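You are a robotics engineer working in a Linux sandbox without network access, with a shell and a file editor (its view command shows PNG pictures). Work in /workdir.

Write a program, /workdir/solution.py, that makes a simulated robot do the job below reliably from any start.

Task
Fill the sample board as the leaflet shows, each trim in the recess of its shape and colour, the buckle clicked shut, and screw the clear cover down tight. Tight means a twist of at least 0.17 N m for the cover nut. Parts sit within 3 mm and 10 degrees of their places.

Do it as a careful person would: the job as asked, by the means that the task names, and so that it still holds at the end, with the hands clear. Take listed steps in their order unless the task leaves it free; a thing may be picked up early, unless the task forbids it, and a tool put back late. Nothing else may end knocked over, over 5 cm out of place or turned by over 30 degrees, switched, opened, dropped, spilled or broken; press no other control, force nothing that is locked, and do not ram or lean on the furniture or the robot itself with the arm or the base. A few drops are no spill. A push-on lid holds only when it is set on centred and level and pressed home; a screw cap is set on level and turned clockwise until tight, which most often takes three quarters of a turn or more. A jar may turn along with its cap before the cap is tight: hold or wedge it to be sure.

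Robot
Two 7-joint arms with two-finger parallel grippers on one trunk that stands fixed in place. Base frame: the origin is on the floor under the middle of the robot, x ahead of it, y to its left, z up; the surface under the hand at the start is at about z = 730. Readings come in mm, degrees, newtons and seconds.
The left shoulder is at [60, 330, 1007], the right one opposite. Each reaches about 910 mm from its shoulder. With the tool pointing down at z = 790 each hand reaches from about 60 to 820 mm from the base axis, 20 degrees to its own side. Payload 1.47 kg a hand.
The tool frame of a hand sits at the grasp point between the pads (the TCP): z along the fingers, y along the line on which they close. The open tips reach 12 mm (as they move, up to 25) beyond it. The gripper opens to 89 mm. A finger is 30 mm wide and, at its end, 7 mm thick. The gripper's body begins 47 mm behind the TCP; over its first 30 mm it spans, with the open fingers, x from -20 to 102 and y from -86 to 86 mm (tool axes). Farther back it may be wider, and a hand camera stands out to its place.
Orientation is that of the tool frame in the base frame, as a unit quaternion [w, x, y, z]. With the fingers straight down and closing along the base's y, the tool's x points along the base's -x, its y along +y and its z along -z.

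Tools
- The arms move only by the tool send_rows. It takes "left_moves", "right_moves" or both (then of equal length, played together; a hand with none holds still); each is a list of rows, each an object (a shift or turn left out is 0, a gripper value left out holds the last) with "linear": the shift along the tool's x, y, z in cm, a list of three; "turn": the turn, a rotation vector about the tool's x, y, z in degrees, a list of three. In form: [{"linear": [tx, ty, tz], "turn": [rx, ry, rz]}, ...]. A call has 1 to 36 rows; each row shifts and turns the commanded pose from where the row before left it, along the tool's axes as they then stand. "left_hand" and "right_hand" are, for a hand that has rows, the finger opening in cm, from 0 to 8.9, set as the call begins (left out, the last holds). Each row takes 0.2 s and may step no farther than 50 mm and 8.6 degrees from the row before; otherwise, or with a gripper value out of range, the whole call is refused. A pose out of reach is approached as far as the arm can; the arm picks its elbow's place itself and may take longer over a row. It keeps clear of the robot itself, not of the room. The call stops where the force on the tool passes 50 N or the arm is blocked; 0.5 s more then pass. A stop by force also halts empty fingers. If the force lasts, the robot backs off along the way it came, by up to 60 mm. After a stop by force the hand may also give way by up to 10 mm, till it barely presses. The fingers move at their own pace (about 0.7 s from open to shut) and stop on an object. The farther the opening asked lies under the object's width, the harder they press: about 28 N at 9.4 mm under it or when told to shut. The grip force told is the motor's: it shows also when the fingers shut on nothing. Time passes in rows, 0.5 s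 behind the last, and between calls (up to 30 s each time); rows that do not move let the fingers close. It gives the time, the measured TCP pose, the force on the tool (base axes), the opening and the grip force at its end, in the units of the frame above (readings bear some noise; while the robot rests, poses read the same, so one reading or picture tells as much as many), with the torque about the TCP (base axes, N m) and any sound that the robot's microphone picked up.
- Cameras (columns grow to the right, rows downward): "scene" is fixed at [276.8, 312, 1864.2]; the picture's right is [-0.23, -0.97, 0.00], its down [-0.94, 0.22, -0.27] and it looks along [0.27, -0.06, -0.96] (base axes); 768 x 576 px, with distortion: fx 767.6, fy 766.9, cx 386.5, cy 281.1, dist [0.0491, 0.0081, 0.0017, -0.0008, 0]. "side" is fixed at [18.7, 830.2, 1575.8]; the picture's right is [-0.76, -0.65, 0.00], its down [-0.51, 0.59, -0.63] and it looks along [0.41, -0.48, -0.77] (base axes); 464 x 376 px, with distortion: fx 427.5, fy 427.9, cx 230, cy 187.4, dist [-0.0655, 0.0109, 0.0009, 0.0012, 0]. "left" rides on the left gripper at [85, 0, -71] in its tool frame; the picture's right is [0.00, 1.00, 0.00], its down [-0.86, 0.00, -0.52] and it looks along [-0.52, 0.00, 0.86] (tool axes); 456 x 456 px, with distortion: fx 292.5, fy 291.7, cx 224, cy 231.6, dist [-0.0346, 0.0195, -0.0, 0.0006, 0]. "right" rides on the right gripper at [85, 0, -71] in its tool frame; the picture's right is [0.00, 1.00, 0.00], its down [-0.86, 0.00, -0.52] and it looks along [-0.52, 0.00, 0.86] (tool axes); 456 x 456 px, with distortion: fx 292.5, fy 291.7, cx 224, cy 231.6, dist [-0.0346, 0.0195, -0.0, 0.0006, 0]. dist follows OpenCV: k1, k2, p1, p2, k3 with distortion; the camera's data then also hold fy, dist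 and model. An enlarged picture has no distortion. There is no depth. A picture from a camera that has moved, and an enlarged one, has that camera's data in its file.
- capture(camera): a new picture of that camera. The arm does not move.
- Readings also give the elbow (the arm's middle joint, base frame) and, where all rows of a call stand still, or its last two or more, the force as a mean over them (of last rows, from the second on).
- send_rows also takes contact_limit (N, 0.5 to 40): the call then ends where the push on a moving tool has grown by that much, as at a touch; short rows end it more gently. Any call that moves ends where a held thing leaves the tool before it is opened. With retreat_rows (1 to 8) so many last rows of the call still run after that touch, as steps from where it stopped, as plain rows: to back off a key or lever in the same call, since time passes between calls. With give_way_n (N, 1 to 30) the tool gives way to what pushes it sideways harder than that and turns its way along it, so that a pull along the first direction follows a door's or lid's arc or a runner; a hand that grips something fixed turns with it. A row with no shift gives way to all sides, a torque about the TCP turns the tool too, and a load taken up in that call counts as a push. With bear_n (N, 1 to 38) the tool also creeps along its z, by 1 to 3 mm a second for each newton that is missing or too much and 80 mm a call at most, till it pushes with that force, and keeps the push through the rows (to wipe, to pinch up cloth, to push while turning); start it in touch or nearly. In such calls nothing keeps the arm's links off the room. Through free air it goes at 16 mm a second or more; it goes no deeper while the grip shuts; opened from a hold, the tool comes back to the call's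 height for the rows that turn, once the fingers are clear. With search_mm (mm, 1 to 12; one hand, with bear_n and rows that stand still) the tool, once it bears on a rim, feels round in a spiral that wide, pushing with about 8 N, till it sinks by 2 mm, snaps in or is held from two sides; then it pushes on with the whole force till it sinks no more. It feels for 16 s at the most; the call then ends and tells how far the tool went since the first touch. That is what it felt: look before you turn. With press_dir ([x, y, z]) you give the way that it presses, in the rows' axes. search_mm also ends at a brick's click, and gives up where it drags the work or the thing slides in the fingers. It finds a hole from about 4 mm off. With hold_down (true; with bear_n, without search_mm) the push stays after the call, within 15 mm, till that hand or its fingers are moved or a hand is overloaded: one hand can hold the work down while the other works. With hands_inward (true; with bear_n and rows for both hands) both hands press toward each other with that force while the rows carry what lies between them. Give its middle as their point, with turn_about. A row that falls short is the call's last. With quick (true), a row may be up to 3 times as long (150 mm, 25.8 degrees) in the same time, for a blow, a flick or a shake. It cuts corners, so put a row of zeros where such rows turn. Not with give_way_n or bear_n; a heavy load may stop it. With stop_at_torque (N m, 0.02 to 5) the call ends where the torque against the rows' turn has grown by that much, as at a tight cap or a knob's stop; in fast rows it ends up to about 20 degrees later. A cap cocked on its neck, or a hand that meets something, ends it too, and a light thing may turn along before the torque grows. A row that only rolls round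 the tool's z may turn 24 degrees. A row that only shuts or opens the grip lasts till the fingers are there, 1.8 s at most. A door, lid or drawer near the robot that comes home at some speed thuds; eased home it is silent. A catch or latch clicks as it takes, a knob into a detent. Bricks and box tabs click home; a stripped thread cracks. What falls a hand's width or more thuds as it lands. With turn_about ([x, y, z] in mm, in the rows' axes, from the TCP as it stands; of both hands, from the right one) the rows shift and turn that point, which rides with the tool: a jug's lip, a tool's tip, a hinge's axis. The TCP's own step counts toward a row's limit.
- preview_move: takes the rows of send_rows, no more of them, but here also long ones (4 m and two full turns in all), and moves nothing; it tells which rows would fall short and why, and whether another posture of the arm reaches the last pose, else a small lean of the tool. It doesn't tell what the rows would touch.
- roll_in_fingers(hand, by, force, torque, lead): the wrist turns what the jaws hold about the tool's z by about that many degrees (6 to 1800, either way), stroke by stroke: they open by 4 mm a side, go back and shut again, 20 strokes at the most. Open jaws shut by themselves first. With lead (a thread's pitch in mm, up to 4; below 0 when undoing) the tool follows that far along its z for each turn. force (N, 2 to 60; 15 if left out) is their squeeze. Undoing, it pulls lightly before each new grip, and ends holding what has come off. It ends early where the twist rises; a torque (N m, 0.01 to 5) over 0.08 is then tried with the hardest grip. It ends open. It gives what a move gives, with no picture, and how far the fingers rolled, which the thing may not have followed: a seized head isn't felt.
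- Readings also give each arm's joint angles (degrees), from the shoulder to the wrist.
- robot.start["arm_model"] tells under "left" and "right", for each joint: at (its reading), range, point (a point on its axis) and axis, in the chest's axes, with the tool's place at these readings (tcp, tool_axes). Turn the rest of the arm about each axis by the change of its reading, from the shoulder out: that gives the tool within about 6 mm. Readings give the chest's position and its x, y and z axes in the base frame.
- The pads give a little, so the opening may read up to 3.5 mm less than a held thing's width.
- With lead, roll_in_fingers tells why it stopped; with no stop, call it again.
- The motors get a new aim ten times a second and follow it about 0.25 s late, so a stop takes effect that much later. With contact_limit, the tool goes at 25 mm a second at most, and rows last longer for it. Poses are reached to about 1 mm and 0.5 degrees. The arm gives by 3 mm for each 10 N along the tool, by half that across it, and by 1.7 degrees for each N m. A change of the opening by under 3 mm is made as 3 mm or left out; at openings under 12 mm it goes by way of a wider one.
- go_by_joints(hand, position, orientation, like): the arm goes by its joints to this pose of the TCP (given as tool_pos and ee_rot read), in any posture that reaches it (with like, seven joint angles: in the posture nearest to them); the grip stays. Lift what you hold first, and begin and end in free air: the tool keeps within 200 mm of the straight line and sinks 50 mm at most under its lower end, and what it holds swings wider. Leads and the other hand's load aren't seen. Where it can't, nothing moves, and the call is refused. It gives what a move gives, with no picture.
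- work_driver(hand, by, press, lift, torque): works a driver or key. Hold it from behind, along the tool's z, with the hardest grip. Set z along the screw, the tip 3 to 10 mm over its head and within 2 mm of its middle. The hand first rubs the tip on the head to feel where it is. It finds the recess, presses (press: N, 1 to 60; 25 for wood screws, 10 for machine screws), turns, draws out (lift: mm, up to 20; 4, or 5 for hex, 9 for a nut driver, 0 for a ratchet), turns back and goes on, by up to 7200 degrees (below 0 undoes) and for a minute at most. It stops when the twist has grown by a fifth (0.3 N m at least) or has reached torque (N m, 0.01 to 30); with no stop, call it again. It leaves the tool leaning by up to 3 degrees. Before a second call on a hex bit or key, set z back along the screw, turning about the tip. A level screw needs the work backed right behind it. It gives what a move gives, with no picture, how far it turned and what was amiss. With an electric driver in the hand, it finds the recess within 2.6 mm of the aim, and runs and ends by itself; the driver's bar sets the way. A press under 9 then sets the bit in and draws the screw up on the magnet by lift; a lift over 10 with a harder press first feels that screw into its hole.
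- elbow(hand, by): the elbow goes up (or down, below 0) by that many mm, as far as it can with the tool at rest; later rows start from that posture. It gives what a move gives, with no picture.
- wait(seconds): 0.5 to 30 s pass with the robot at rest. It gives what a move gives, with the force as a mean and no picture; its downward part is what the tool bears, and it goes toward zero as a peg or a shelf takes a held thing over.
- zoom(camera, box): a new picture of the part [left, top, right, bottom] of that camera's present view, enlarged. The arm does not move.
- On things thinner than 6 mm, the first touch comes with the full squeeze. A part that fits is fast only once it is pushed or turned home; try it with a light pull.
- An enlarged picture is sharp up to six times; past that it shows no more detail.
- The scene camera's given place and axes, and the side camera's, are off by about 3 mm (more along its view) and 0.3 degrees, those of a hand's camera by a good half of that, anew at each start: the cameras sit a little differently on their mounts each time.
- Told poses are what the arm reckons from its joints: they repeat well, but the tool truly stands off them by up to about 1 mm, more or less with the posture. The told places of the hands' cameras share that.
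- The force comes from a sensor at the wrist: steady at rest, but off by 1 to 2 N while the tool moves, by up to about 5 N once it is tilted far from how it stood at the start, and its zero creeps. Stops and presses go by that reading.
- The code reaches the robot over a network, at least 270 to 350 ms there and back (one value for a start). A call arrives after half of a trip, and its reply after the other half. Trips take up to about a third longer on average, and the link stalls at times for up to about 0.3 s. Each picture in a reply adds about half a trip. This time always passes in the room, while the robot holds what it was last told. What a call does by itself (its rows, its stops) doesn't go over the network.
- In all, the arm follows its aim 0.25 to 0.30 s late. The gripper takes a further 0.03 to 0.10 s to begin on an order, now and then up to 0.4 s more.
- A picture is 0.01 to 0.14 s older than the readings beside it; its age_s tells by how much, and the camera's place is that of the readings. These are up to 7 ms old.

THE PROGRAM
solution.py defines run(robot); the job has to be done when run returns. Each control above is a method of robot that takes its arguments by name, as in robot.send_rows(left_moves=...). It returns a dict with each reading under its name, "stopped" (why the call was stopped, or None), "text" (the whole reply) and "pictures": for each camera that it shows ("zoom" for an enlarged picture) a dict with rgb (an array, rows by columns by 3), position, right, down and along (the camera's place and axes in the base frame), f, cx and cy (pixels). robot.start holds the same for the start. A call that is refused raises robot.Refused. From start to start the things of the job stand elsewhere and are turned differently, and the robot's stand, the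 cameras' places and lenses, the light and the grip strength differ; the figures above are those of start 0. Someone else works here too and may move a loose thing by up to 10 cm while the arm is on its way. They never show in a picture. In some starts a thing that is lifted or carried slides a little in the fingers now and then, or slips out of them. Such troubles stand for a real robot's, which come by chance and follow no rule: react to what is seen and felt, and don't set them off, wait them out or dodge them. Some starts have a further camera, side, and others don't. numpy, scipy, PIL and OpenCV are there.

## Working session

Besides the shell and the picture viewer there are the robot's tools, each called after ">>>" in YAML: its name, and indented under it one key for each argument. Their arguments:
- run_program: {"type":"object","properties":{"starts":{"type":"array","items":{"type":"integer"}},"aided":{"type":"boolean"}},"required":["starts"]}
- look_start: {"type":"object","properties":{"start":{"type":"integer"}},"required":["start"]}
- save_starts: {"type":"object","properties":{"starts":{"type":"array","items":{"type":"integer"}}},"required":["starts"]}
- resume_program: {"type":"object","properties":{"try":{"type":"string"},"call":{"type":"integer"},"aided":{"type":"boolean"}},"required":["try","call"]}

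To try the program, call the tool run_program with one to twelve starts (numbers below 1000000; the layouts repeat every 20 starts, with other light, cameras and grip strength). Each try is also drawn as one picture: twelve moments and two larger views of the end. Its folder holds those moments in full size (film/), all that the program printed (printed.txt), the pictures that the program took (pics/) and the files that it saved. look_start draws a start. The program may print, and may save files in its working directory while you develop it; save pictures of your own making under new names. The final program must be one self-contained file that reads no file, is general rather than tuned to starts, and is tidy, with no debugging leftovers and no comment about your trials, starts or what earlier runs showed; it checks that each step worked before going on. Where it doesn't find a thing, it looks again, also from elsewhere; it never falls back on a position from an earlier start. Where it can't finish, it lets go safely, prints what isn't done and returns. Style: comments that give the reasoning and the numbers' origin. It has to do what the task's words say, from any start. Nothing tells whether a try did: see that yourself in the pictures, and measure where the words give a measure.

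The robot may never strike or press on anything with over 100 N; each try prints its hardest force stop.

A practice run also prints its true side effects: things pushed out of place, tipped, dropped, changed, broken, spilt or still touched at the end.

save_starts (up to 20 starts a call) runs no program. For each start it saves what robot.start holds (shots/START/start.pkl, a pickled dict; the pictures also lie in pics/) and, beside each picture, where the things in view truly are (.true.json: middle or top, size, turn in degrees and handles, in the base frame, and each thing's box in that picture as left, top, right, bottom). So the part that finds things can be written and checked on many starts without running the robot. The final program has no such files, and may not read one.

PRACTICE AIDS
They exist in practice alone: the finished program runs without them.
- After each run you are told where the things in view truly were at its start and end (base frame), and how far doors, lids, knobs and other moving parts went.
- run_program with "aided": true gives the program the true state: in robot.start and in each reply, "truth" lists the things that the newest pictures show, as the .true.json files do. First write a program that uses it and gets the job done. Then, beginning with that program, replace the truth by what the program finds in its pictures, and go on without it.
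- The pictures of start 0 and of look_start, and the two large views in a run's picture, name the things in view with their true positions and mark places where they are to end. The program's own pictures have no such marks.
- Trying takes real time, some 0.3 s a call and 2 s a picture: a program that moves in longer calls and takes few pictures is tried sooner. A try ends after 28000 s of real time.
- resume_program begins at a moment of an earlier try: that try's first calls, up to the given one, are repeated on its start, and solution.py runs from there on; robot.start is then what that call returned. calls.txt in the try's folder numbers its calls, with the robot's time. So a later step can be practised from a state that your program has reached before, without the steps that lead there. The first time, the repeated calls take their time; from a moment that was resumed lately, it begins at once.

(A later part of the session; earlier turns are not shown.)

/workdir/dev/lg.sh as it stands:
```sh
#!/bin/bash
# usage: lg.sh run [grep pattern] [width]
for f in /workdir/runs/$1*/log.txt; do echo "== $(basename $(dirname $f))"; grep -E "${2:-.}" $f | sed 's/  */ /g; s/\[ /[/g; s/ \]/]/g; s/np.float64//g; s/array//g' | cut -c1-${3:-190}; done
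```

```bash
cd /workdir && cat src/e_bench.py
```

```text
# ---------------------------------------------------------------- the bench

class Thing:
    """A loose thing: what it looks like, where it lies and where on the board it belongs."""

    def __init__(self, name, shape, colour, seat):
        self.name, self.shape, self.colour, self.seat = name, shape, colour, seat
        self.pose = None
        self.placed = False     # it is on its seat and goes along with the board
        self.done = False       # and is clicked shut or screwed tight, if it has to be
        self.not_at = []        # where a close look did not find it
        self.setbacks = 0

    def lose(self):
        """Give up the place where it was thought to be."""
        self.not_at.append(self.middle)
        self.pose, self.placed, self.done = None, False, False
        raise Setback(f"the {self.name} is not where it was")

    @property
    def middle(self):
        return apply(self.pose, self.shape.middle)

    @property
    def solids(self):
        return [apply(self.pose, solid) for solid in self.shape.solids]

    @property
    def points(self):
        return apply(self.pose, self.shape.points)

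    @property
    def floor(self):
        return self.points[:, 2].min()

    @property
    def top(self):
        return self.points[:, 2].max()

    def overlaps(self, other):
        return depth_inside(hull(other.points), self.points).max() > 0


def hide(view, solids, margin=1.5):
    """Rule out what is already explained in a picture."""
    for solid in solids:
        pixels = grown(view.project(solid), margin / max(view.pixel_size(solid[0]), 0.02))
        fill(view.blind.view(np.uint8), pixels)


class Bench:
    """What lies where on the table."""

    def __init__(self):
        self.chart = Chart(np.array([550, 100]), (430, 830))    # all that the arms can reach
        self.trims = [Thing(*trim) for trim in trims()]
        self.socket = next(trim for trim in self.trims if trim.shape is SOCKET)
        self.plug = Thing("buckle plug", PLUG, "black", self.socket.seat @ PLUG_HOME)
        self.cover = Thing("cover", COVER, "black", shift(z=POST_TOP))
        self.nuts = [Thing(f"{which} cover nut", NUT, "yellow", shift(*stud, POST_TOP + COVER_THICK))
                     for which, stud in zip(("far", "near"), STUDS)]
        self.parts = self.trims + [self.plug] + self.nuts
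        self.board, self.racks, self.cover_came_from = None, [], None
        self.bare, self.clutter = self.chart.blank() > 0, self.chart.blank()

    def recheck(self, view):
        """Forget all that a picture does not show in its old place."""
        def stays(shape, pose):
            return refine([view], shape, pose, (0.3, 0.3, 0, 0, 0, 0.3), 1.0).support > 0.6

        self.racks, self.bare = [], self.chart.blank() > 0
        if self.board is not None and not stays(BOARD, self.board):
            self.board = None
        for thing in self.known():
            if not thing.placed and not stays(thing.shape, thing.pose):
                thing.pose = None

    def known(self, without=None):
        return [thing for thing in self.parts + [self.cover]
                if thing.pose is not None and thing is not without]

    def move_board(self, pose):
        self.board = pose
        for thing in self.parts + [self.cover]:
            if thing.placed:
                thing.pose = pose @ thing.seat

    def over_board(self, point):
        return (abs(apply(inv(self.board), point)[:2]) < BOARD_HALF).all()

    def covered(self):
        return self.cover.pose is not None and any(map(self.over_board, apply(self.cover.pose, PANE)))

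    def floor_at(self, point):
        if self.over_board(point):
            return POST_TOP + COVER_THICK if self.cover.placed else BOARD_TOP
        return RAIL_TOP if any(depth_inside(rack, point) > 0 for rack in self.racks) else 0.0

    def survey(self, view):
        """Look in a picture for all that has no place yet."""
        chart = self.chart
        paints, seen = chart.paints(view, CHART_HEIGHT)
        if self.board is None:
            board = find_board(view, chart, paints)
            if board is None:
                return
            self.move_board(board)
        if self.cover.pose is None:
            self.cover.pose = find_cover(view, chart, paints, self.over_board)
        self.racks += [grown(chart.low + outline[:, 0], 2) for outline in large_areas(paints["wood"])]
        flats = self.racks + [apply(self.board, BOARD.points)]
        if self.cover.pose is not None:
            flats.append(self.cover.points)
        table = cv2.drawContours(chart.blank(), large_areas(paints["table"]), -1, 1, cv2.FILLED)
        self.bare |= table * paints["table"] + widen(chart.draw(flats), 12) > 0
        self.find_parts(view, paints)
        self.bare |= widen(seen & ~chart.paints(view, CHART_HEIGHT)[1], 4) > 0
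        self.guess_clutter()

    def find_parts(self, view, paints):
        """Toggles first, as they may stand on the others, then from large to small."""
        hide(view, [solid for part in self.known(self.cover) for solid in part.solids])
        # The recesses and the leaflet bear pictures of the trims.  The first are known
        # by their places; the others lie more than 30 mm from any bare table.
        recesses = [apply(self.board, trim.seat[:3, 3]) for trim in self.trims]
        astray = cv2.distanceTransform(np.uint8(~self.bare), cv2.DIST_L2, 3) > 30
        missing = [part for part in self.parts if part.pose is None]
        for part in sorted(missing, key=lambda part: (part.shape is not TOGGLE, -part.shape.radius)):
            likely, half_width = [], min(part.shape.widths) / 2
            for middle, radius in patches(self.chart, paints[part.colour]):
                if radius > 0.6 * half_width and not self.chart.read(astray, middle):
                    likely += match_outline(view, part.shape, part.colour, middle, abs(radius - half_width) + 6,
                                            self.floor_at(np.append(middle, 0)), recesses + part.not_at)
            fit = best_of(confirm([view], part.shape, rough, (5, 5, 0, 0, 0, 10)) for rough in likeliest(likely))
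            part.pose = fit.pose if fit.support > 0.45 else None
            if part.pose is not None:
                hide(view, part.solids)
        for part, under in itertools.product(missing, self.known(self.cover)):
            if (part.shape is TOGGLE and part.pose is not None and under.shape is not TOGGLE
                    and part.overlaps(under)):
                part.pose = along_sight(view, part.pose, part.middle, under.top - part.floor)

    def guess_clutter(self):
        """Take whatever else hides the table for a thing that is the taller the wider it is.

        The leaflet rises by less than 2.5 mm for each mm behind its foot, to under 290 mm.
        """
        behind_the_edge = np.cumsum(widen(self.bare, -10), axis=1) > 0
        other = widen(widen(~self.bare & behind_the_edge, -4), 4)
        inward = cv2.distanceTransform(np.uint8(other), cv2.DIST_L2, 3)
        self.clutter = other * np.minimum(30 + 2.5 * inward, 290)

    def heights(self, without=None):
        """How high things stand over each cell of the chart."""
        solids = [solid for thing in self.known(without) for solid in thing.solids]
        if self.cover in self.known(without):
            solids.append(apply(self.cover.pose, KNOB.points))
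        if self.board is not None:
            solids += [apply(self.board, solid) for solid in BOARD.solids]
        for rack in self.racks:
            # Round a thing that lies between the rails, the rack is only as high as its floor.
            on_it = without in self.known() and depth_inside(rack, without.middle) > 0
            solids.append(at_height(rack, min(without.floor, RAIL_TOP) if on_it else RAIL_TOP))
        image = self.chart.blank()
        for solid in sorted(solids, key=lambda solid: solid[:, 2].max()):
            fill(image, self.chart.cells(solid), solid[:, 2].max())
        return np.maximum(image, self.clutter)

    def headroom(self, heights, points):
        return (points[:, 2] - self.chart.read(heights, points)).min()

    def free_spots(self, thing):
        """Places on the bare table with room for the open fingers, near and roomy ones first."""
        free = np.uint8(self.bare & (self.heights(thing) <= 0))
        room = cv2.distanceTransform(free, cv2.DIST_L2, 3)[::25, ::25].ravel()
        spots = self.chart.places[::25, ::25].reshape(-1, 2)
        cost = norm(spots - thing.middle[:2], axis=1) - 10 * np.minimum(room, 60)
        return [spots[k] for k in np.argsort(cost) if room[k] > 35]


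# ---------------------------------------------------------------- planning

# One carry: the tool's pose at the grasp, what the jaws span, how wide they open for it
# and the pose in which the thing is put down.
Carry = namedtuple("Carry", "arm thing tool width gap goal")

SWING = 75      # near enough to a quarter turn for a toggle or nut to rock upright by itself


def overturned(thing):
    return thing.shape.round and tilt_of(thing.pose) > 45


def tool_over(thing, heading, width, free, lean=0.0, slide=0.0):
    """The tool astride a thing, with its lowest corner so far above the thing's floor."""
    # A leaning pad holds by its lower corner, whose middle moves out by 0.38 mm a degree.
    tool = (level(*apply(thing.pose, thing.shape.handle)[:2], 0, heading) @ DOWN @ turn(y=-lean)
            @ shift(-0.38 * lean - slide, 0, -tip_reach(width)))
    corners = apply(tool, box((-14, 14), (0,), (tip_reach(width),)))
    return shift(z=thing.floor + free - corners[:, 2].min()) @ tool


def grasps(thing):
    """Ways to take a thing, as (cost, tool, width, kind)."""
    shape = thing.shape
    if overturned(thing) and tilt_of(thing.pose) < 135:
        first, angles = bearing(-thing.pose[:3, 2]), [0, 180]
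        uprighting = [first]
    else:
        first = yaw_of(thing.pose)
        angles = range(0, 360, 15 if shape.round else 180 if shape is PLUG else 90)
        uprighting = angles if overturned(thing) else []
    for heading in uprighting:
        # Its foot must stand 7 mm out beside the fingers, to touch down first after the swing.
        tool = tool_over(thing, heading, shape.widths[0], 1.5, 5)
        slide = -22.5 - apply(inv(tool), thing.points)[:, 0].min()
        yield -10, tool_over(thing, heading, shape.widths[0], 1.5, 5, slide), shape.widths[0], "swing"
    for angle, lean, slide, higher in itertools.product(angles, (0, 15, -15, 30, -30), (0, 7, -7), (0, 1.5)):
        across = 0 if shape.round else angle // 90 % 2
        free = 1.5 if overturned(thing) else max(shape.free - 4, 1.5) if lean else shape.free
        tool = tool_over(thing, first + angle, shape.widths[across], free + higher, lean, slide)
        cost = abs(lean) / 5 + abs(slide) / 5 + higher + across
        yield cost, tool, shape.widths[across], "leaning" if lean else "upright"


def squared(shape, held):
    """A thing's pose in the tool's frame once the jaws have centred and aligned it."""
    if shape.round:
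        axis = held[:3, 2]
        wanted = axis * (1, 0, 1)
    else:
        axis = held[:3, np.argmax(abs(held[1, :3]))]
        wanted = axis * (0, 1, 0)
    middle = apply(held, shape.handle)
    held = shift(*middle) @ turn(*np.degrees(np.cross(axis, wanted / norm(wanted)))) @ shift(*-middle) @ held
    sides = apply(held, shape.points)[:, 1]
    return shift(y=-(sides.min() + sides.max()) / 2) @ held


class Planner:
    """Chooses the next carry.  One arm, the fitter, works on the board; the other only fetches."""

    def __init__(self, bench, fitter, helper):
        self.bench, self.fitter, self.helper = bench, fitter, helper

    def next_carry(self, thing, goal):
        """The carry that takes a thing to its goal, or else one that prepares for it."""
        bench = self.bench
        loose = sorted((other for other in bench.known(thing) if other in bench.parts and not other.placed),
                       key=lambda other: norm(other.middle - thing.middle))
        in_the_way = [other for other in loose if bench.over_board(other.middle)
                      or (other.overlaps(thing) and other.top > thing.top)]
        neighbours = [other for other in loose if norm(other.middle - thing.middle) < 80]
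        plans = itertools.chain(*map(self.aside, in_the_way), self.direct(thing, goal),
                                self.aside(thing), *map(self.aside, neighbours))
        for plan in plans:
            return plan
        raise Setback(f"no hand can get at the {thing.name}")

    def clear_grasps(self, thing):
        """The grasps for which there is room, the plainest first."""
        heights, found = self.bench.heights(thing), []
        for extra_cost, margin, opening in ((0, 7, 12), (1, 4, 10), (3, 2, 6)):
            widened = widen(heights, margin)
            for cost, tool, width, kind in grasps(thing):
                if self.bench.headroom(widened, apply(tool, hand_points(width + opening))) > 0.2:
                    found.append((cost + extra_cost, tool, width, width + opening, kind))
        return [grasp[1:] for grasp in sorted(found, key=lambda grasp: grasp[0])]

    def direct(self, thing, goal):
        if tilt_of(thing.pose) > 12:
            return
        heights = widen(self.bench.heights(thing), 2)
        for tool, width, gap, kind in self.clear_grasps(thing):
            if kind == "upright" and self.fitter.reaches(tool):
                held = squared(thing.shape, inv(tool) @ thing.pose)
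                for end in [goal, goal @ turn(z=180)] if thing.shape.round else [goal]:
                    # Finger tips may come down on the board; the trim then falls the last bit.
                    hand = apply(end @ inv(held), hand_points(width + RELEASE))
                    if self.fitter.reaches(end @ inv(held)) and self.bench.headroom(heights, hand) > -3.5:
                        yield Carry(self.fitter, thing, tool, width, gap, end)

    def aside(self, thing):
        """Carries to a free spot from which the fitter can take the thing as it likes."""
        bench, shape = self.bench, thing.shape
        heights = widen(bench.heights(thing), 8)
        spots = [spot for spot in bench.free_spots(thing) if self.fitter.has_handy(spot)]
        for (tool, width, gap, kind), arm in itertools.product(self.clear_grasps(thing),
                                                            (self.fitter, self.helper)):
            if not arm.reaches(tool):
                continue
            held = squared(shape, inv(tool) @ thing.pose)
            if overturned(thing):
                stance = turn(z=-yaw_of(tool)) @ tool @ turn(y=SWING * (kind == "swing")) @ held
            else:
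                stance = turn(z=-yaw_of(inv(held)))
            stance = shift(*-apply(stance, shape.middle)[:2], -apply(stance, shape.points)[:, 2].min()) @ stance
            for spot, roll in itertools.product(list(filter(arm.has_handy, spots))[:40],
                                                (135, 225, 90, 270, 180)):
                end = level(*spot, 0, bearing(spot - arm.linkage.shoulder) + roll) @ stance
                hand = apply(end @ inv(held), hand_points(width + RELEASE))
                if bench.headroom(heights, hand) > -3.5 and arm.reaches(end @ inv(held)):
                    yield Carry(arm, thing, tool, width, gap, end)
```

```bash
cd /workdir && cat src/b_vision.py src/c_finding.py
```

```text
# ---------------------------------------------------------------- pictures

class View:
    """An undistorted picture and the pose of its camera (x right, y down, z ahead)."""

    def __init__(self, rgb, pose, focal, centre, table=None):
        self.rgb, self.pose, self.focal, self.centre = rgb, pose, focal, np.array(centre, float)
        self.table = table_tone(rgb, otherwise=table)
        self.size = np.array(rgb.shape[1::-1])
        self.blind = np.zeros(rgb.shape[:2], bool)      # where the robot hides the room

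    def project(self, points):
        seen = (np.asarray(points, float) - self.pose[:3, 3]) @ self.pose[:3, :3]
        return self.centre + self.focal * seen[..., :2] / np.maximum(seen[..., 2:], 5.0)

    def on_plane(self, pixels, z):
        """Where the rays through some pixels meet a level plane."""
        flat = (np.asarray(pixels, float) - self.centre) / self.focal
        rays = flat @ self.pose[:3, :2].T + self.pose[:3, 2]
        return self.pose[:3, 3] + rays * (z - self.pose[2, 3]) / np.minimum(rays[..., 2:], -1e-3)

    def pixel_size(self, points):
        return (np.asarray(points, float) - self.pose[:3, 3]) @ self.pose[:3, 2] / self.focal

    def shows(self, points):
        pixels = np.rint(self.project(points)).astype(int)
        within = ((pixels >= 2) & (pixels < self.size - 2)).all(-1)
        pixels = np.clip(pixels, 0, self.size - 1)
        return within & ~self.blind[pixels[..., 1], pixels[..., 0]]

    def mask(self, solids):
        """The pixels that convex solids cover."""
        mask = np.zeros(self.rgb.shape[:2], np.uint8)
        for solid in solids:
            fill(mask, self.project(solid))
        return mask > 0

    @cached_property
    def smooth(self):
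        return cv2.GaussianBlur(self.rgb.astype(np.float32), (0, 0), 0.9)


def fill(image, pixels, value=1):
    corners = np.rint(np.clip(hull(pixels), -2e4, 2e4) * 16).astype(np.int32)
    cv2.fillConvexPoly(image, corners, value, shift=4)


def sample(image, pixels, how=cv2.INTER_LINEAR, border=cv2.BORDER_REPLICATE):
    return cv2.remap(image, pixels.astype(np.float32), None, how, borderMode=border)


def disc(radius):
    return cv2.getStructuringElement(cv2.MORPH_ELLIPSE, (2 * int(round(radius)) + 1,) * 2)


def vertex(before, peak, after):
    """Where a parabola through three samples peaks, from the middle one."""
    return np.clip((before - after) / np.minimum(2 * (before - 2 * peak + after), -1e-9), -1, 1)


def along_loop(loop, pixels, step):
    """Evenly spread points of a closed line, and its normals there in the picture."""
    sides = np.roll(pixels, -1, 0) - pixels
    lengths = norm(sides, axis=1) + 1e-9
    ends = np.cumsum(lengths)
    stations = np.arange(step / 2, ends[-1], step)
    side = np.searchsorted(ends, stations)
    share = (1 - (ends[side] - stations) / lengths[side])[:, None]
    points = loop[side] * (1 - share) + np.roll(loop, -1, 0)[side] * share
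    return points, (sides[:, ::-1] * (1, -1) / lengths[:, None])[side]


def visible_edges(view, shape, pose, spacing=None):
    """Points of a shape's outline and marks as a camera sees them, with their normals."""
    step = (spacing or min(shape.radius / 20, 2.5)) / max(view.pixel_size(pose[:3, 3]), 0.02)
    outlines = []
    for solid in shape.solids:
        pixels = view.project(apply(pose, solid))
        order = hull_order(pixels)
        outlines.append((solid[order], pixels[order]))
    found = []
    for loop, pixels in outlines:
        points, normals = along_loop(loop, pixels, step)
        beyond = view.project(apply(pose, points)) + normals
        outer = np.ones(len(points), bool)
        for _, other in outlines:
            outer &= depth_inside(other, beyond) < 0
        found.append((points[outer], normals[outer]))
    eye = apply(inv(pose), view.pose[:3, 3])
    found += [along_loop(mark, view.project(apply(pose, mark)), step) for mark in shape.marks
              if (eye[2] if mark[0, 2] > 0 else -eye[2]) > 0.3 * norm(eye)]
    return tuple(np.vstack(column) for column in zip(*found))


def proud_edges(view, shape, pose):
    """The edges of a trim that show when its foot is in a recess."""
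    points, normals = visible_edges(view, shape, pose)
    proud = points[:, 2] > RECESS_DEPTH - 0.5
    return points[proud], normals[proud]


def recess_edges(view, _, board):
    """The bounds of the recesses' floors: the rim on the camera's side, the wall's foot opposite."""
    eye, found = apply(inv(board), view.pose[:3, 3]), []
    for rim in RIMS:
        points, outward = along_loop(rim, rim[:, :2], 1.5)
        points[((eye - points)[:, :2] * outward).sum(1) < 0, 2] -= RECESS_DEPTH
        ahead = points + at_height(outward[:, ::-1] * (-0.1, 0.1), 0)
        sides = view.project(apply(board, ahead)) - view.project(apply(board, points))
        found.append((points, sides[:, ::-1] * (1, -1) / (norm(sides, axis=1)[:, None] + 1e-9)))
    return tuple(np.vstack(column) for column in zip(*found))


def nearest_edges(view, pixels, normals, reach):
    """How far along each normal the likeliest edge lies (pixels), and how plain it is (0 to 1)."""
    half = int(np.ceil(1.6 * reach)) + 2
    offsets = np.arange(-half, half + 0.1, 0.5)
    lines = pixels[:, None] + offsets[:, None] * normals[:, None]
    sideways = (normals[:, ::-1] * (1, -1))[:, None]
    colours = sum(sample(view.smooth, lines + k * sideways) for k in (-1.5, 0, 1.5)) / 3
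    slope = norm(colours[:, 2:] - colours[:, :-2], axis=2)
    # Contrast is taken against the brightness, so that edges in shadow count as well.
    # Grain stays under 0.02; from 0.12 on an edge is plain and only nearness decides.
    contrast = (slope / (norm(colours[:, 1:-1], axis=2) + 25))[:, 1:-1]
    peak = (slope[:, 1:-1] >= slope[:, :-2]) & (slope[:, 1:-1] > slope[:, 2:]) & (contrast > 0.02)
    merit = peak * np.minimum(contrast, 0.12) * np.exp(-0.5 * (offsets[2:-2] / reach) ** 2)
    best, rows = merit.argmax(1), np.arange(len(pixels))
    fine = vertex(slope[rows, best], slope[rows, best + 1], slope[rows, best + 2])
    return offsets[best + 2] + fine / 2, np.minimum((peak * contrast)[rows, best] / 0.06, 1)


Fit = namedtuple("Fit", "pose support")     # support: the share of the edges that were found

# How far a fit may move a thing along and about x, y and z, as standard deviations.
ON_FLOOR = (10, 10, 0, 0, 0, 20)
ANY_WAY = (10, 10, 10, 15, 15, 20)


def refine(views, shape, pose, freedom=ON_FLOOR, reach=2.0, axes=np.eye(3), edges=visible_edges):
    """Move a shape until its edges lie on those in the pictures, looking ever nearer."""
    spread = np.maximum(np.r_[freedom[:3], np.radians(freedom[3:])], 1e-6)
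    moved, support = np.zeros(6), 0.0
    for near in np.geomspace(reach, 0.25, 7):
        slopes, misses, slack, plain = [], [], [], []
        middle = apply(pose, shape.middle)
        for view in views:
            points, normals = edges(view, shape, pose)
            points = apply(pose, points)
            shown = view.shows(points)
            if shown.sum() < 8:
                continue
            points, normals = points[shown], normals[shown]
            pixels, size = view.project(points), view.pixel_size(points)
            offsets, strengths = nearest_edges(view, pixels, normals, max(near / size.mean(), 1.2))
            outward = (normals * (pixels - view.centre)).sum(1) / view.focal
            across = np.c_[normals, -outward] @ view.pose[:3, :3].T
            slopes.append(np.c_[across @ axes, np.cross(points - middle, across) @ axes])
            misses.append(offsets * size)
            slack.append(np.maximum(0.25, 0.9 * size))
            plain.append(strengths)
        if not slopes:
            return Fit(pose, 0.0)
        slopes, misses, slack, plain = map(np.concatenate, (slopes, misses, slack, plain))
        step = np.zeros(6)
        for _ in range(4):
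            # Neighbouring points err alike: all together count as 20 readings.
            weights = 20 * plain / len(plain) / (slack / 2.5) ** 2
            weights = weights / (1 + ((misses - slopes @ step) / np.maximum(near / 2, slack / 2)) ** 2)
            step = np.linalg.solve((slopes.T * weights) @ slopes + np.diag(spread ** -2.0),
                                   (slopes.T * weights) @ misses - moved / spread ** 2)
        moved += step
        pose = (shift(*(middle + axes @ step[:3])) @ turn(*np.degrees(axes @ step[3:]))
                @ shift(*-middle) @ pose)
        support = np.mean(plain / (1 + ((misses - slopes @ step) / slack) ** 4))
    return Fit(pose, support)


def best_of(fits):
    return max(fits, key=lambda fit: fit.support, default=Fit(None, 0.0))


def plainer(plain, odd):
    """The fit with fewer liberties, unless the other is clearly better."""
    return odd if odd.support > plain.support + 0.06 else plain


def scan(views, shape, pose, spread, rises=(0,), edges=visible_edges):
    """Shift a shape to where its edges meet most contrast: sideways, and toward the last camera."""
    sight, steps = views[-1].pose[:3, 3] - apply(pose, shape.middle), np.linspace(-spread, spread, 9)
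    offsets = (box(steps, steps, (0,))[:, None] + np.outer(rises, sight / sight[2])).reshape(-1, 3)
    scores = np.zeros(len(offsets))
    for view in views:
        points, normals = edges(view, shape, pose)
        shown = np.flatnonzero(view.shows(apply(pose, points)))
        shown = shown[::len(shown) // 100 + 1]
        if len(shown):
            points = apply(pose, points[shown])
            pixels = view.project(points + offsets[:, None])
            across = normals[shown] * np.maximum(spread / 5 / view.pixel_size(points), 1)[:, None]
            one, other = sample(view.smooth, pixels + across), sample(view.smooth, pixels - across)
            scores += np.minimum(abs(one - other).sum(2) / ((one + other).sum(2) + 80), 0.1).mean(1)
    return Fit(shift(*offsets[scores.argmax()]) @ pose, scores.max())


def refine_around(views, shape, pose, spread, freedom, reach, edges=visible_edges):
    """Edges lock on only from near by, so the fit is also begun where a scan suggests."""
    return best_of(refine(views, shape, start, freedom, reach, edges=edges)
                   for start in (pose, scan(views, shape, pose, spread, edges=edges).pose))


# ---------------------------------------------------------------- finding things

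# Each paint's log red/green, log green and log blue/green, less the table's, which
# takes out the camera's exposure and colour cast.
PAINTS = {"table": (0, -0.1, 0), "wood": (0.5, -0.3, -0.25), "board": (0.3, 0.2, 0.02),
          "white": (0.2, 0.47, 0.17), "black": (0.18, -0.95, 0.18), "red": (1.38, -1.0, 0.12),
          "yellow": (0.43, 0, -1.05), "green": (-0.45, -0.3, -0.39), "blue": (-0.3, -0.5, 0.68),
          "purple": (0.45, -0.8, 0.7), "pink": (0.66, -0.25, 0.27), "orange": (0.81, -0.4, -0.58)}


def tones(rgb):
    logs = np.log(rgb.astype(np.float32) + 4)
    return logs - logs[..., 1:2] * np.float32((1, 0, 1))


def table_tone(rgb, otherwise=None):
    """The table is the one large thing that is mildly green."""
    found = tones(cv2.resize(rgb, (120, 120), interpolation=cv2.INTER_AREA)).reshape(-1, 3)
    greenish = abs(-(found[:, 0] + found[:, 2]) / 2 - 0.22) < 0.11
    return np.median(found[greenish], 0) if otherwise is None or greenish.mean() > 0.2 else otherwise


CHART_HEIGHT = 10.0     # overviews are laid flat at the height of most things' tops


def along_sight(view, pose, point, rise):
    """A pose moved toward the camera until a point of it lies so much higher."""
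    sight = view.pose[:3, 3] - point
    return shift(*sight * rise / sight[2]) @ pose


class Chart:
    """A grid over the table, with columns along x and rows along y."""

    def __init__(self, middle, half, step=1.0):
        half = np.ceil(np.broadcast_to(half, 2) / step).astype(int)
        self.low, self.step = middle - half * step, step
        self.places = self.low + step * np.dstack(np.meshgrid(*map(np.arange, 2 * half + 1)))

    def cells(self, points):
        return (np.asarray(points)[..., :2] - self.low) / self.step

    def blank(self):
        return np.zeros(self.places.shape[:2], np.float32)

    def draw(self, solids):
        image = self.blank()
        for solid in solids:
            fill(image, self.cells(solid))
        return image

    def read(self, image, points):
        cells = np.clip(np.rint(self.cells(points)), 0, np.array(image.shape[::-1]) - 1).astype(int)
        return image[cells[..., 1], cells[..., 0]]

    def paints(self, view, z):
        """Where a picture shows each paint, were everything at height z, and what it shows at all."""
        points = np.dstack([self.places, self.blank() + z])
        found = tones(sample(view.smooth, view.project(points))) - view.table
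        # Shade changes the brightness far more than the hue, so brightness counts a quarter.
        weights, known = np.float32((1, 1 / 16, 1)), np.float32(list(PAINTS.values()))
        nearest = (found @ (known * weights).T - known ** 2 @ weights / 2).argmax(2)
        seen = view.shows(points)
        return {name: seen & (nearest == k) for k, name in enumerate(PAINTS)}, seen


def widen(image, radius):
    """Grow what is high in an image, or shrink it by a negative radius."""
    work = cv2.dilate if radius > 0 else cv2.erode
    return work(image.astype(np.float32), disc(abs(radius)))


def large_areas(mask):
    """The outlines of a mask's areas of more than 50 square cm, with thin bridges cut."""
    outlines, _ = cv2.findContours(np.uint8(widen(widen(mask, -3), 3)), cv2.RETR_EXTERNAL,
                                   cv2.CHAIN_APPROX_SIMPLE)
    return [outline for outline in outlines if cv2.contourArea(outline) > 5000]


def balanced(inner, outer):
    """A stencil that gives 1 where the inner part is wholly covered and the outer not at all."""
    return inner / inner.sum() - outer / outer.sum()


def lay_stencil(chart, mask, inner, outer, yaws):
    """Where on the table a large flat thing fits best.  The stencil comes in 1 mm cells."""
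    def coarse(image):
        return cv2.blur(image.astype(np.float32), (3, 3))[::3, ::3]

    evidence, stencil, half, found = coarse(mask), 9 * balanced(inner, outer), len(inner) // 2, []
    for yaw in yaws:
        turned = cv2.warpAffine(stencil, cv2.getRotationMatrix2D((half, half), -yaw, 1), inner.shape)
        _, score, _, corner = cv2.minMaxLoc(cv2.matchTemplate(evidence, coarse(turned), cv2.TM_CCORR))
        found.append(Fit(level(*chart.low + 3 * np.array(corner) + half, 0, yaw), score))
    return best_of(found)


def find_board(view, chart, paints):
    """A pale slab with its pattern of recesses."""
    stencil = Chart(0, 195)
    slab, recesses = stencil.draw(BOARD.solids), stencil.draw(RIMS)
    rough = lay_stencil(chart, paints["board"] | paints["white"], slab - recesses,
                        widen(slab, 10) - slab + recesses, range(0, 360, 3))
    fit = refine([view], BOARD, rough.pose, (10, 10, 4, 0, 0, 5), 5.0)
    return fit.pose if rough.support > 0.5 and fit.support > 0.5 else None


def find_cover(view, chart, paints, over_board):
    """A thin dark frame round a dark knob."""
    stencil = Chart(0, 195)
    pane = stencil.draw(COVER.solids)
    dark = widen(pane, 1) - widen(pane, -5) + stencil.draw(KNOB.solids)
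    rough = lay_stencil(chart, widen(paints["black"], 3), dark, widen(dark, 12) - widen(dark, 6),
                        range(0, 180, 2))
    middle = apply(rough.pose, (0, 0, CHART_HEIGHT))
    top = COVER_THICK + (POST_TOP if over_board(middle) else 0)
    pose = along_sight(view, shift(z=CHART_HEIGHT - COVER_THICK) @ rough.pose, middle, top - CHART_HEIGHT)
    fit = plainer(*(refine([view], COVER, pose, freedom, 5.0) for freedom in (ON_FLOOR, ANY_WAY)))
    return fit.pose if rough.support > 0.3 and fit.support > 0.4 else None


def match_outline(view, shape, colour, middle, radius, floor, not_at=()):
    """Likely poses near a place: the thing's colour just inside its outline and not outside."""
    z = floor + shape.height / 2
    stencil = Chart(middle, 1.4 * shape.radius + 5)
    chart = Chart(middle, 1.4 * shape.radius + 5 + radius)
    paints, seen = chart.paints(view, z)
    evidence, found = np.float32(paints[colour] - seen / 2), []
    rim = len(stencil.places) // 2
    barred = chart.draw(arc(7, centre=place[:2]) for place in not_at)[rim:-rim, rim:-rim]
    for rest in shape.rests:
        fits = []
        for yaw in range(0, 360, 360 if shape.round and rest != 90 else 10):
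            pose = shape.resting(*middle, floor, yaw, rest)
            body = stencil.draw(view.on_plane(view.project(apply(pose, solid)), z)
                                for solid in shape.solids)
            bands = balanced(body - widen(body, -3), widen(body, 3) - body)
            # What is hidden counts against a pose only a little.
            shown = 1 if seen.all() else cv2.matchTemplate(np.float32(seen), abs(bands) / 2, cv2.TM_CCORR)
            scores = cv2.matchTemplate(evidence, bands, cv2.TM_CCORR) / (0.75 * shown + 0.25)
            _, score, _, corner = cv2.minMaxLoc(scores - barred)
            fits.append(Fit(shift(*chart.low + corner - stencil.low) @ pose, score))
        peaks = [fit for k, fit in enumerate(fits)
                 if fit.support >= max(fits[k - 1].support, fits[(k + 1) % len(fits)].support)]
        found += sorted(peaks, key=lambda fit: -fit.support)[:4]
    return found


def swung(shape, pose, *swing):
    """A thing's pose after a turn about its middle."""
    middle = apply(pose, shape.middle)
    return shift(*middle) @ turn(*swing) @ shift(*-middle) @ pose


def likeliest(fits):
    return [fit for fit in fits if fit.support > max(best_of(fits).support - 0.3, 0.25)]


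def confirm(views, shape, rough, freedom, reach=2.0):
    """Refine a likely pose and rate it: edges count most, and overturned things are rare."""
    fit = refine(views, shape, rough.pose, freedom, reach)
    return Fit(fit.pose, 0.75 * fit.support + 0.25 * rough.support - 0.04 * (tilt_of(fit.pose) > 45))


def find_nearby(views, shape, colour, pose):
    """A thing's pose within 14 mm of a guess and 20 mm of its height: level, or else aslant."""
    def placed(rough, *swings):
        scans = (scan(views, shape, swung(shape, rough.pose, *swing), 3, range(-20, 21, 2)) for swing in swings)
        return Fit(best_of(scans).pose, rough.support)

    middle, floor = apply(pose, shape.middle), apply(pose, shape.points)[:, 2].min()
    outlines = likeliest(match_outline(views[-1], shape, colour, middle[:2], 14, floor)) + [Fit(pose, 0.5)]
    likely = [placed(rough, *box((0,), (0,), (0, -3.3, 3.3))) for rough in outlines]
    fit = best_of(confirm(views, shape, rough, (3, 3, 3, 0, 0, 5), 1.0) for rough in likely)
    if fit.support < 0.8:
        fit = plainer(fit, best_of(confirm(views, shape, rough, ANY_WAY) for rough in likely))
    if fit.support < 0.65:
        aslant = (placed(rough, tilt) for rough in outlines for tilt in arc(18, 0, 300, step=60))
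        fit = plainer(fit, best_of(confirm(views, shape, rough, ANY_WAY) for rough in aslant))
    return fit


def patches(chart, mask):
    """Middle and radius of each patch from half a toggle's size to that of three large trims."""
    _, _, stats, _ = cv2.connectedComponentsWithStats(np.uint8(widen(widen(mask, -1), 1)))
    return [(chart.low + (left + width / 2, top + height / 2), max(width, height) / 2)
            for left, top, width, height, area in stats[1:] if 80 < area < 5000 and max(width, height) < 130]


def cross_hole(views, pose):
    """An upright toggle's pose with y along its cord hole.

    The hole's two mouths are dark spots 44 degrees wide, from 8 to 14 mm up the barrel.
    """
    angles, darkness, weight = np.arange(360), 0, 0.05
    rings = np.stack([at_height(arc(7.5, 0, 359, step=1), z) for z in (6, 10.5, 11, 11.5, 12, 15)])
    for view in views:
        foot = refine([view], TOGGLE, pose, (1, 1, 0, 0, 0, 0), 0.7).pose[:3, 3]
        light = np.log(sample(view.smooth, view.project(rings + foot)).sum(2) + 12)
        facing = np.cos(np.radians(angles - bearing(view.pose[:3, 3] - foot)))
        facing = np.maximum(facing - 0.1, 0) * view.shows(rings[2] + foot)
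        darkness = darkness + facing * (np.minimum(light[0], light[-1]) - light[1:-1].mean(0))
        weight = weight + facing
    darkness = darkness.reshape(2, -1).sum(0) / weight.reshape(2, -1).sum(0)
    off = abs(wrap(angles[:180, None] - angles[:180], 180))
    mouth = np.argmax(balanced(off <= 22, (off > 22) & (off <= 40)) @ darkness)
    return pose @ turn(z=mouth - 90 - yaw_of(pose))
```

```bash
cd /workdir && dev/lg.sh 023_start46 . 220 | tail -30; sed -n 84,104p runs/023_start46/calls.txt | cut -c1-260
```

```text
 2 0 cal left 1.0 [-0.98 0.68 0.1]
 5 6 cal right 1.0 [-0.01 -0.11 -0.61]
 15 13 recheck lost [] board False
 15 13 survey [510.86 104.82 -3.52] yaw -89.9 tilt 0.0 missing [] sup [0.75, 0.85, 0.73, 0.68] view 5
 25 54 board [514.31 100.25 0.68] yaw -89.9 tilt 0.0 sup [0.95, 0.95] view 7
 25 54 true up [-0.24 -0.02 -0.01]
 35 64 recheck lost [] board True
 35 64 survey [514.31 100.25 0.68] yaw -89.9 tilt 0.0 missing [] sup [0.77, 0.86, 0.74, 0.68] view 8
 41 107 locate orange toggle [330.52 -244.45 13.7] yaw 37.0 tilt 0.0 moved [-0.2 0.23 0.5] truth err [-0.48 0.55 -0.3] 0 tilt 0 sup [0.1, 0.19, 0.2, 0.86] view 10
 46 118 take orange toggle left polar [-65. 635. 48. 102. 0. 0.] gap 27 14.7 27.7 N held [-0.38 0. 34.15] to [395. -205. 0.] yaw 77.1 tilt 0.0 sup [0.97] view 11
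 49 124 lower [-0.66 -0.35 0.15] 0.2 F [0.1 0.3 0.2]
 55 137 locate buckle socket [324.4 -229.8 0.51] yaw -97.5 tilt 0.0 moved [-0. 0.03 0.61] truth err [-0.6 0.2 0.16] 1 tilt 90 sup [0.19, 0.1, 0.18, 0.82] view 13
 60 146 take buckle socket left polar [-65. 619. 30. 327. -0. -0.] gap 44 31.9 28.0 N held [0.02 -0. 29.81] to [456.38 58.15 12.68] yaw -89.9 tilt 0.0 sup [0.85] view 14
 62 150 track [0.21 0.6 0.13] 0.03 sup [0.93] view 15
 63 150 hold [0.39 0.13 -0.] [-0.04 -0.34 -0.11] truth err [-0.35 0.68 0.36] 0 tilt 90 sup [0.83] view 16
 65 155 lower [0.66 -0.03 0.38] -0.1 F [0.2 0.5 0.6]
 70 162 track [0.03 -0.25 0.05] -0.02 sup [0.86] view 18
 70 162 SEATED buckle socket [0.98 -0.24 -0.17] yaw -0.0 tilt 1.0 truth err [-0.71 0.59 0.33] 0 tilt 90 sup [0.85] view 18
 76 184 locate buckle plug [655.89 -260.75 12.2] yaw -89.3 tilt 0.0 moved [3.04 -3.48 -6.8] sup [0.09, 0.18, 0.69, 0.71] view 20
 81 192 take buckle plug right polar [5. 598. 38. 266. -0. 0.] gap 44 31.9 27.9 N held [19.41 0. 27.21] to [345. -255. 0.] yaw 149.7 tilt 0.0 sup [0.87] view 21
 84 202 lower [-0.21 -0.57 0.16] 0.0 F [0. -0.8 -0.2]
 89 219 !! SETBACK in start_plug the left hand did not get where it should sup [] view 21
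 89 219 !! PRINT Setback with the buckle plug: the left hand did not get where it should.
 91 229 !! PRINT Setback with the buckle plug: the left hand did not get where it should.
 100 229 recheck lost [] board True
 100 229 survey [514.54 100.6 0.85] yaw -89.9 tilt 0.0 missing [] sup [] view 22
 102 246 !! SETBACK in start_plug the left hand did not get where it should sup [] view 22
 102 246 !! PRINT Setback with the buckle plug: the left hand did not get where it should.
 104 256 !! PRINT Not done: buckle plug.
 104 256 real 363 {'zoom': 43, 'go_by_joints': 6, 'send_rows': 131, 'elbow': 2} cpu 55
84 201.9 s send_rows
85 203.2 s send_rows
86 204.3 s send_rows
87 208.9 s send_rows
88 217.5 s send_rows
89 219.1 s send_rows
90 227.3 s send_rows
91 229.3 s send_rows
92 229.7 s zoom
93 230.2 s zoom
94 230.8 s zoom
95 231.3 s zoom
96 231.8 s zoom
97 232.2 s zoom
98 232.8 s zoom
99 233.3 s zoom
100 233.9 s zoom
101 244.3 s send_rows
102 246.1 s send_rows
103 254.3 s send_rows
104 256.5 s send_rows
```

```bash
cd /workdir && nproc; dev/lg.sh 023 "socket|lower|hold|track" 150 | grep -v "^$" | awk '/==/{p=1} /locate buckle plug/{p=0} p' | grep -v "plug" | head -150 | grep -A22 -E "start(47|53)"
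```

```text
2
== 023_start47
 40 99 locate buckle socket [383.87 -133.4 0.61] yaw -96.7 tilt 1.0 moved [-0.04 -1.03 0.71] truth err [-0.15 -1.29 0.26] 0 tilt 90 sup [0.11, 0.19, 0
 45 108 take buckle socket left polar [-55. 565. 30. 318. -0. -0.] gap 44 31.9 28.0 N held [-0.65 0. 28.6] to [507.43 207.73 13.58] yaw -90.2 tilt 0.0
 47 112 track [0.23 0.42 0.09] 0.06 sup [0.93] view 12
 48 112 hold [-0.24 -0.02 0.01] [0.02 -0.19 -0.15] truth err [0.38 -1.58 0.33] -0 tilt 91 sup [0.81] view 13
 50 117 lower [0.39 0.56 1.62] -0.1 F [-0.1 -0.3 0.4]
 55 124 track [-0.16 -0.13 0.16] -0.07 sup [0.84] view 15
 55 124 !! NOT seated buckle socket [-1.49 0.98 1.26] yaw 0.1 tilt 4.3 truth err [0.27 -0.95 0.72] -0 tilt 94 sup [0.82] view 15
 59 130 locate buckle socket [508.32 209.54 15.01] yaw -90.0 tilt 4.0 moved [-0.14 0.06 -0.08] truth err [0.13 -0.89 0.64] 0 tilt 94 sup [0.11, 0.19, 
 64 139 take buckle socket left polar [-15. 464. 43. 285. -0. -0.] gap 44 31.9 28.0 N held [0.04 0. 27.71] to [507.49 208.02 13.83] yaw -90.2 tilt 0.0
 66 140 track [0.39 0.02 0.11] 0.14 sup [0.93] view 19
 67 140 hold [-0.05 0.09 0.01] [-0.28 0.25 1.2] truth err [0.75 -0.95 1.41] -1 tilt 91 sup [0.82] view 20
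 69 145 lower [-0.31 0.1 2.3] -0.1 F [-0.2 -0.3 0.6]
 72 150 lower [0.33 0.23 2.22] -0.1 F [-0.1 -0.3 0.6]
 75 154 lower [-0.48 0.19 3.11] -0.1 F [-0.3 -0.2 0.3]
 78 158 lower [0.19 -0.76 0.2] 0.1 F [-0.3 -0.3 0.8]
 83 165 track [-0.04 0. -0.11] 0.01 sup [0.71] view 22
 83 165 SEATED buckle socket [0.38 -0.37 -0.75] yaw 1.0 tilt 0.7 truth err [0.54 -0.27 0.73] -0 tilt 90 sup [0.77] view 22
 97 204 lower [-0.61 0.27 -0.03] 0.1 F [0. 0. 0.8]
 112 239 track [-0.18 -0.12 0.09] 0.04 sup [0.93] view 29
 113 239 hold [-0.52 -0.01 -0.] [0.1 0.15 0.] sup [0.81] view 30
 115 246 lower [0.36 -0.25 -1.33] -0.2 F [-0.1 -0.5 0.1]
 125 266 track [-0.14 -0.85 -0.38] -0.19 sup [0.84] view 32
--
== 023_start53
 39 100 locate buckle socket [365.06 18.9 0.74] yaw -101.1 tilt 0.0 moved [-1.04 -0.23 0.84] truth err [0.06 -0.1 0.39] -0 tilt 90 sup [0.12, 0.19, 0.
 44 108 take buckle socket left polar [-46. 436. 30. 304. -0. -0.] gap 44 31.8 28.2 N held [0.6 -0. 29.57] to [406.86 258.76 13.09] yaw -89.8 tilt 0.0
 46 112 track [-0.4 0.1 -0.31] 0.01 sup [0.9] view 12
 47 112 hold [-0.19 0.01 0.45] [-0.28 2.82 -0.16] truth err [-0.62 -0.56 1.29] 0 tilt 86 sup [0.59, 0.74] view 13
 49 117 lower [-0.08 0.03 3.01] 0.1 F [-0.4 -0.3 0.3]
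 52 121 lower [0.38 -0.15 2.92] 0.1 F [-0.5 -0.3 0.5]
 55 125 lower [0.57 0.57 3.01] -0.4 F [-0.4 -0.8 0.2]
 58 129 lower [-0.82 -0.45 6.02] 0.1 F [-0.5 -0.2 0.3]
 60 132 lower [-0.02 0.48 2.71] 0.1 F [-0.6 -0.2 0.4]
 63 135 lower [0.57 -0.37 5.82] 0.1 F [-0.4 -0.4 0.2]
 65 138 lower [-0.57 0.03 2.61] -0.4 F [-0.5 -0.2 0.2]
 68 142 lower [0.33 -0.22 5.52] 0.1 F [-0.2 -0.2 0.3]
 73 149 track [0.14 -0.33 -0.63] 0.06 sup [0.88] view 15
 73 149 !! NOT seated buckle socket [-1.38 -0.86 1.83] yaw 0.2 tilt 4.4 truth err [-0.21 0.39 -0.39] 0 tilt 94 sup [0.73] view 15
 77 156 locate buckle socket [405.61 259.25 13.12] yaw -89.1 tilt 0.0 moved [-0.18 -0.14 -0.85] truth err [-0.39 0.25 -1.23] 1 tilt 94 sup [0.12, 0.19
 82 164 take buckle socket left polar [-12. 353. 43. 282. -0. -0.] gap 44 31.8 27.3 N held [-0.62 0. 30.21] to [406.6 258.52 12.15] yaw -89.7 tilt 0.0
 84 166 track [-0.78 0.37 0.3] -0.17 sup [0.89] view 19
 85 166 hold [-0.03 -0.26 -0.21] [0.8 2.79 -0.48] truth err [-0.54 -1.1 -0.9] -0 tilt 94 sup [0.65, 0.88] view 20
 87 171 lower [0.36 0.21 1.61] -0.2 F [-0.5 -0.5 0.8]
 92 178 track [0.31 -0.51 -0.28] 0.02 sup [0.87] view 22
 92 178 !! NOT seated buckle socket [-2.05 -0.58 1.84] yaw -0.2 tilt 4.5 truth err [-0.48 -0.1 -0.35] -0 tilt 94 sup [0.67] view 22
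 96 185 locate buckle socket [405.31 260.47 14.24] yaw -90.3 tilt 4.4 moved [-0.04 0.08 0.21] truth err [-0.52 -0.02 -0.13] -0 tilt 94 sup [0.11, 0.19
```

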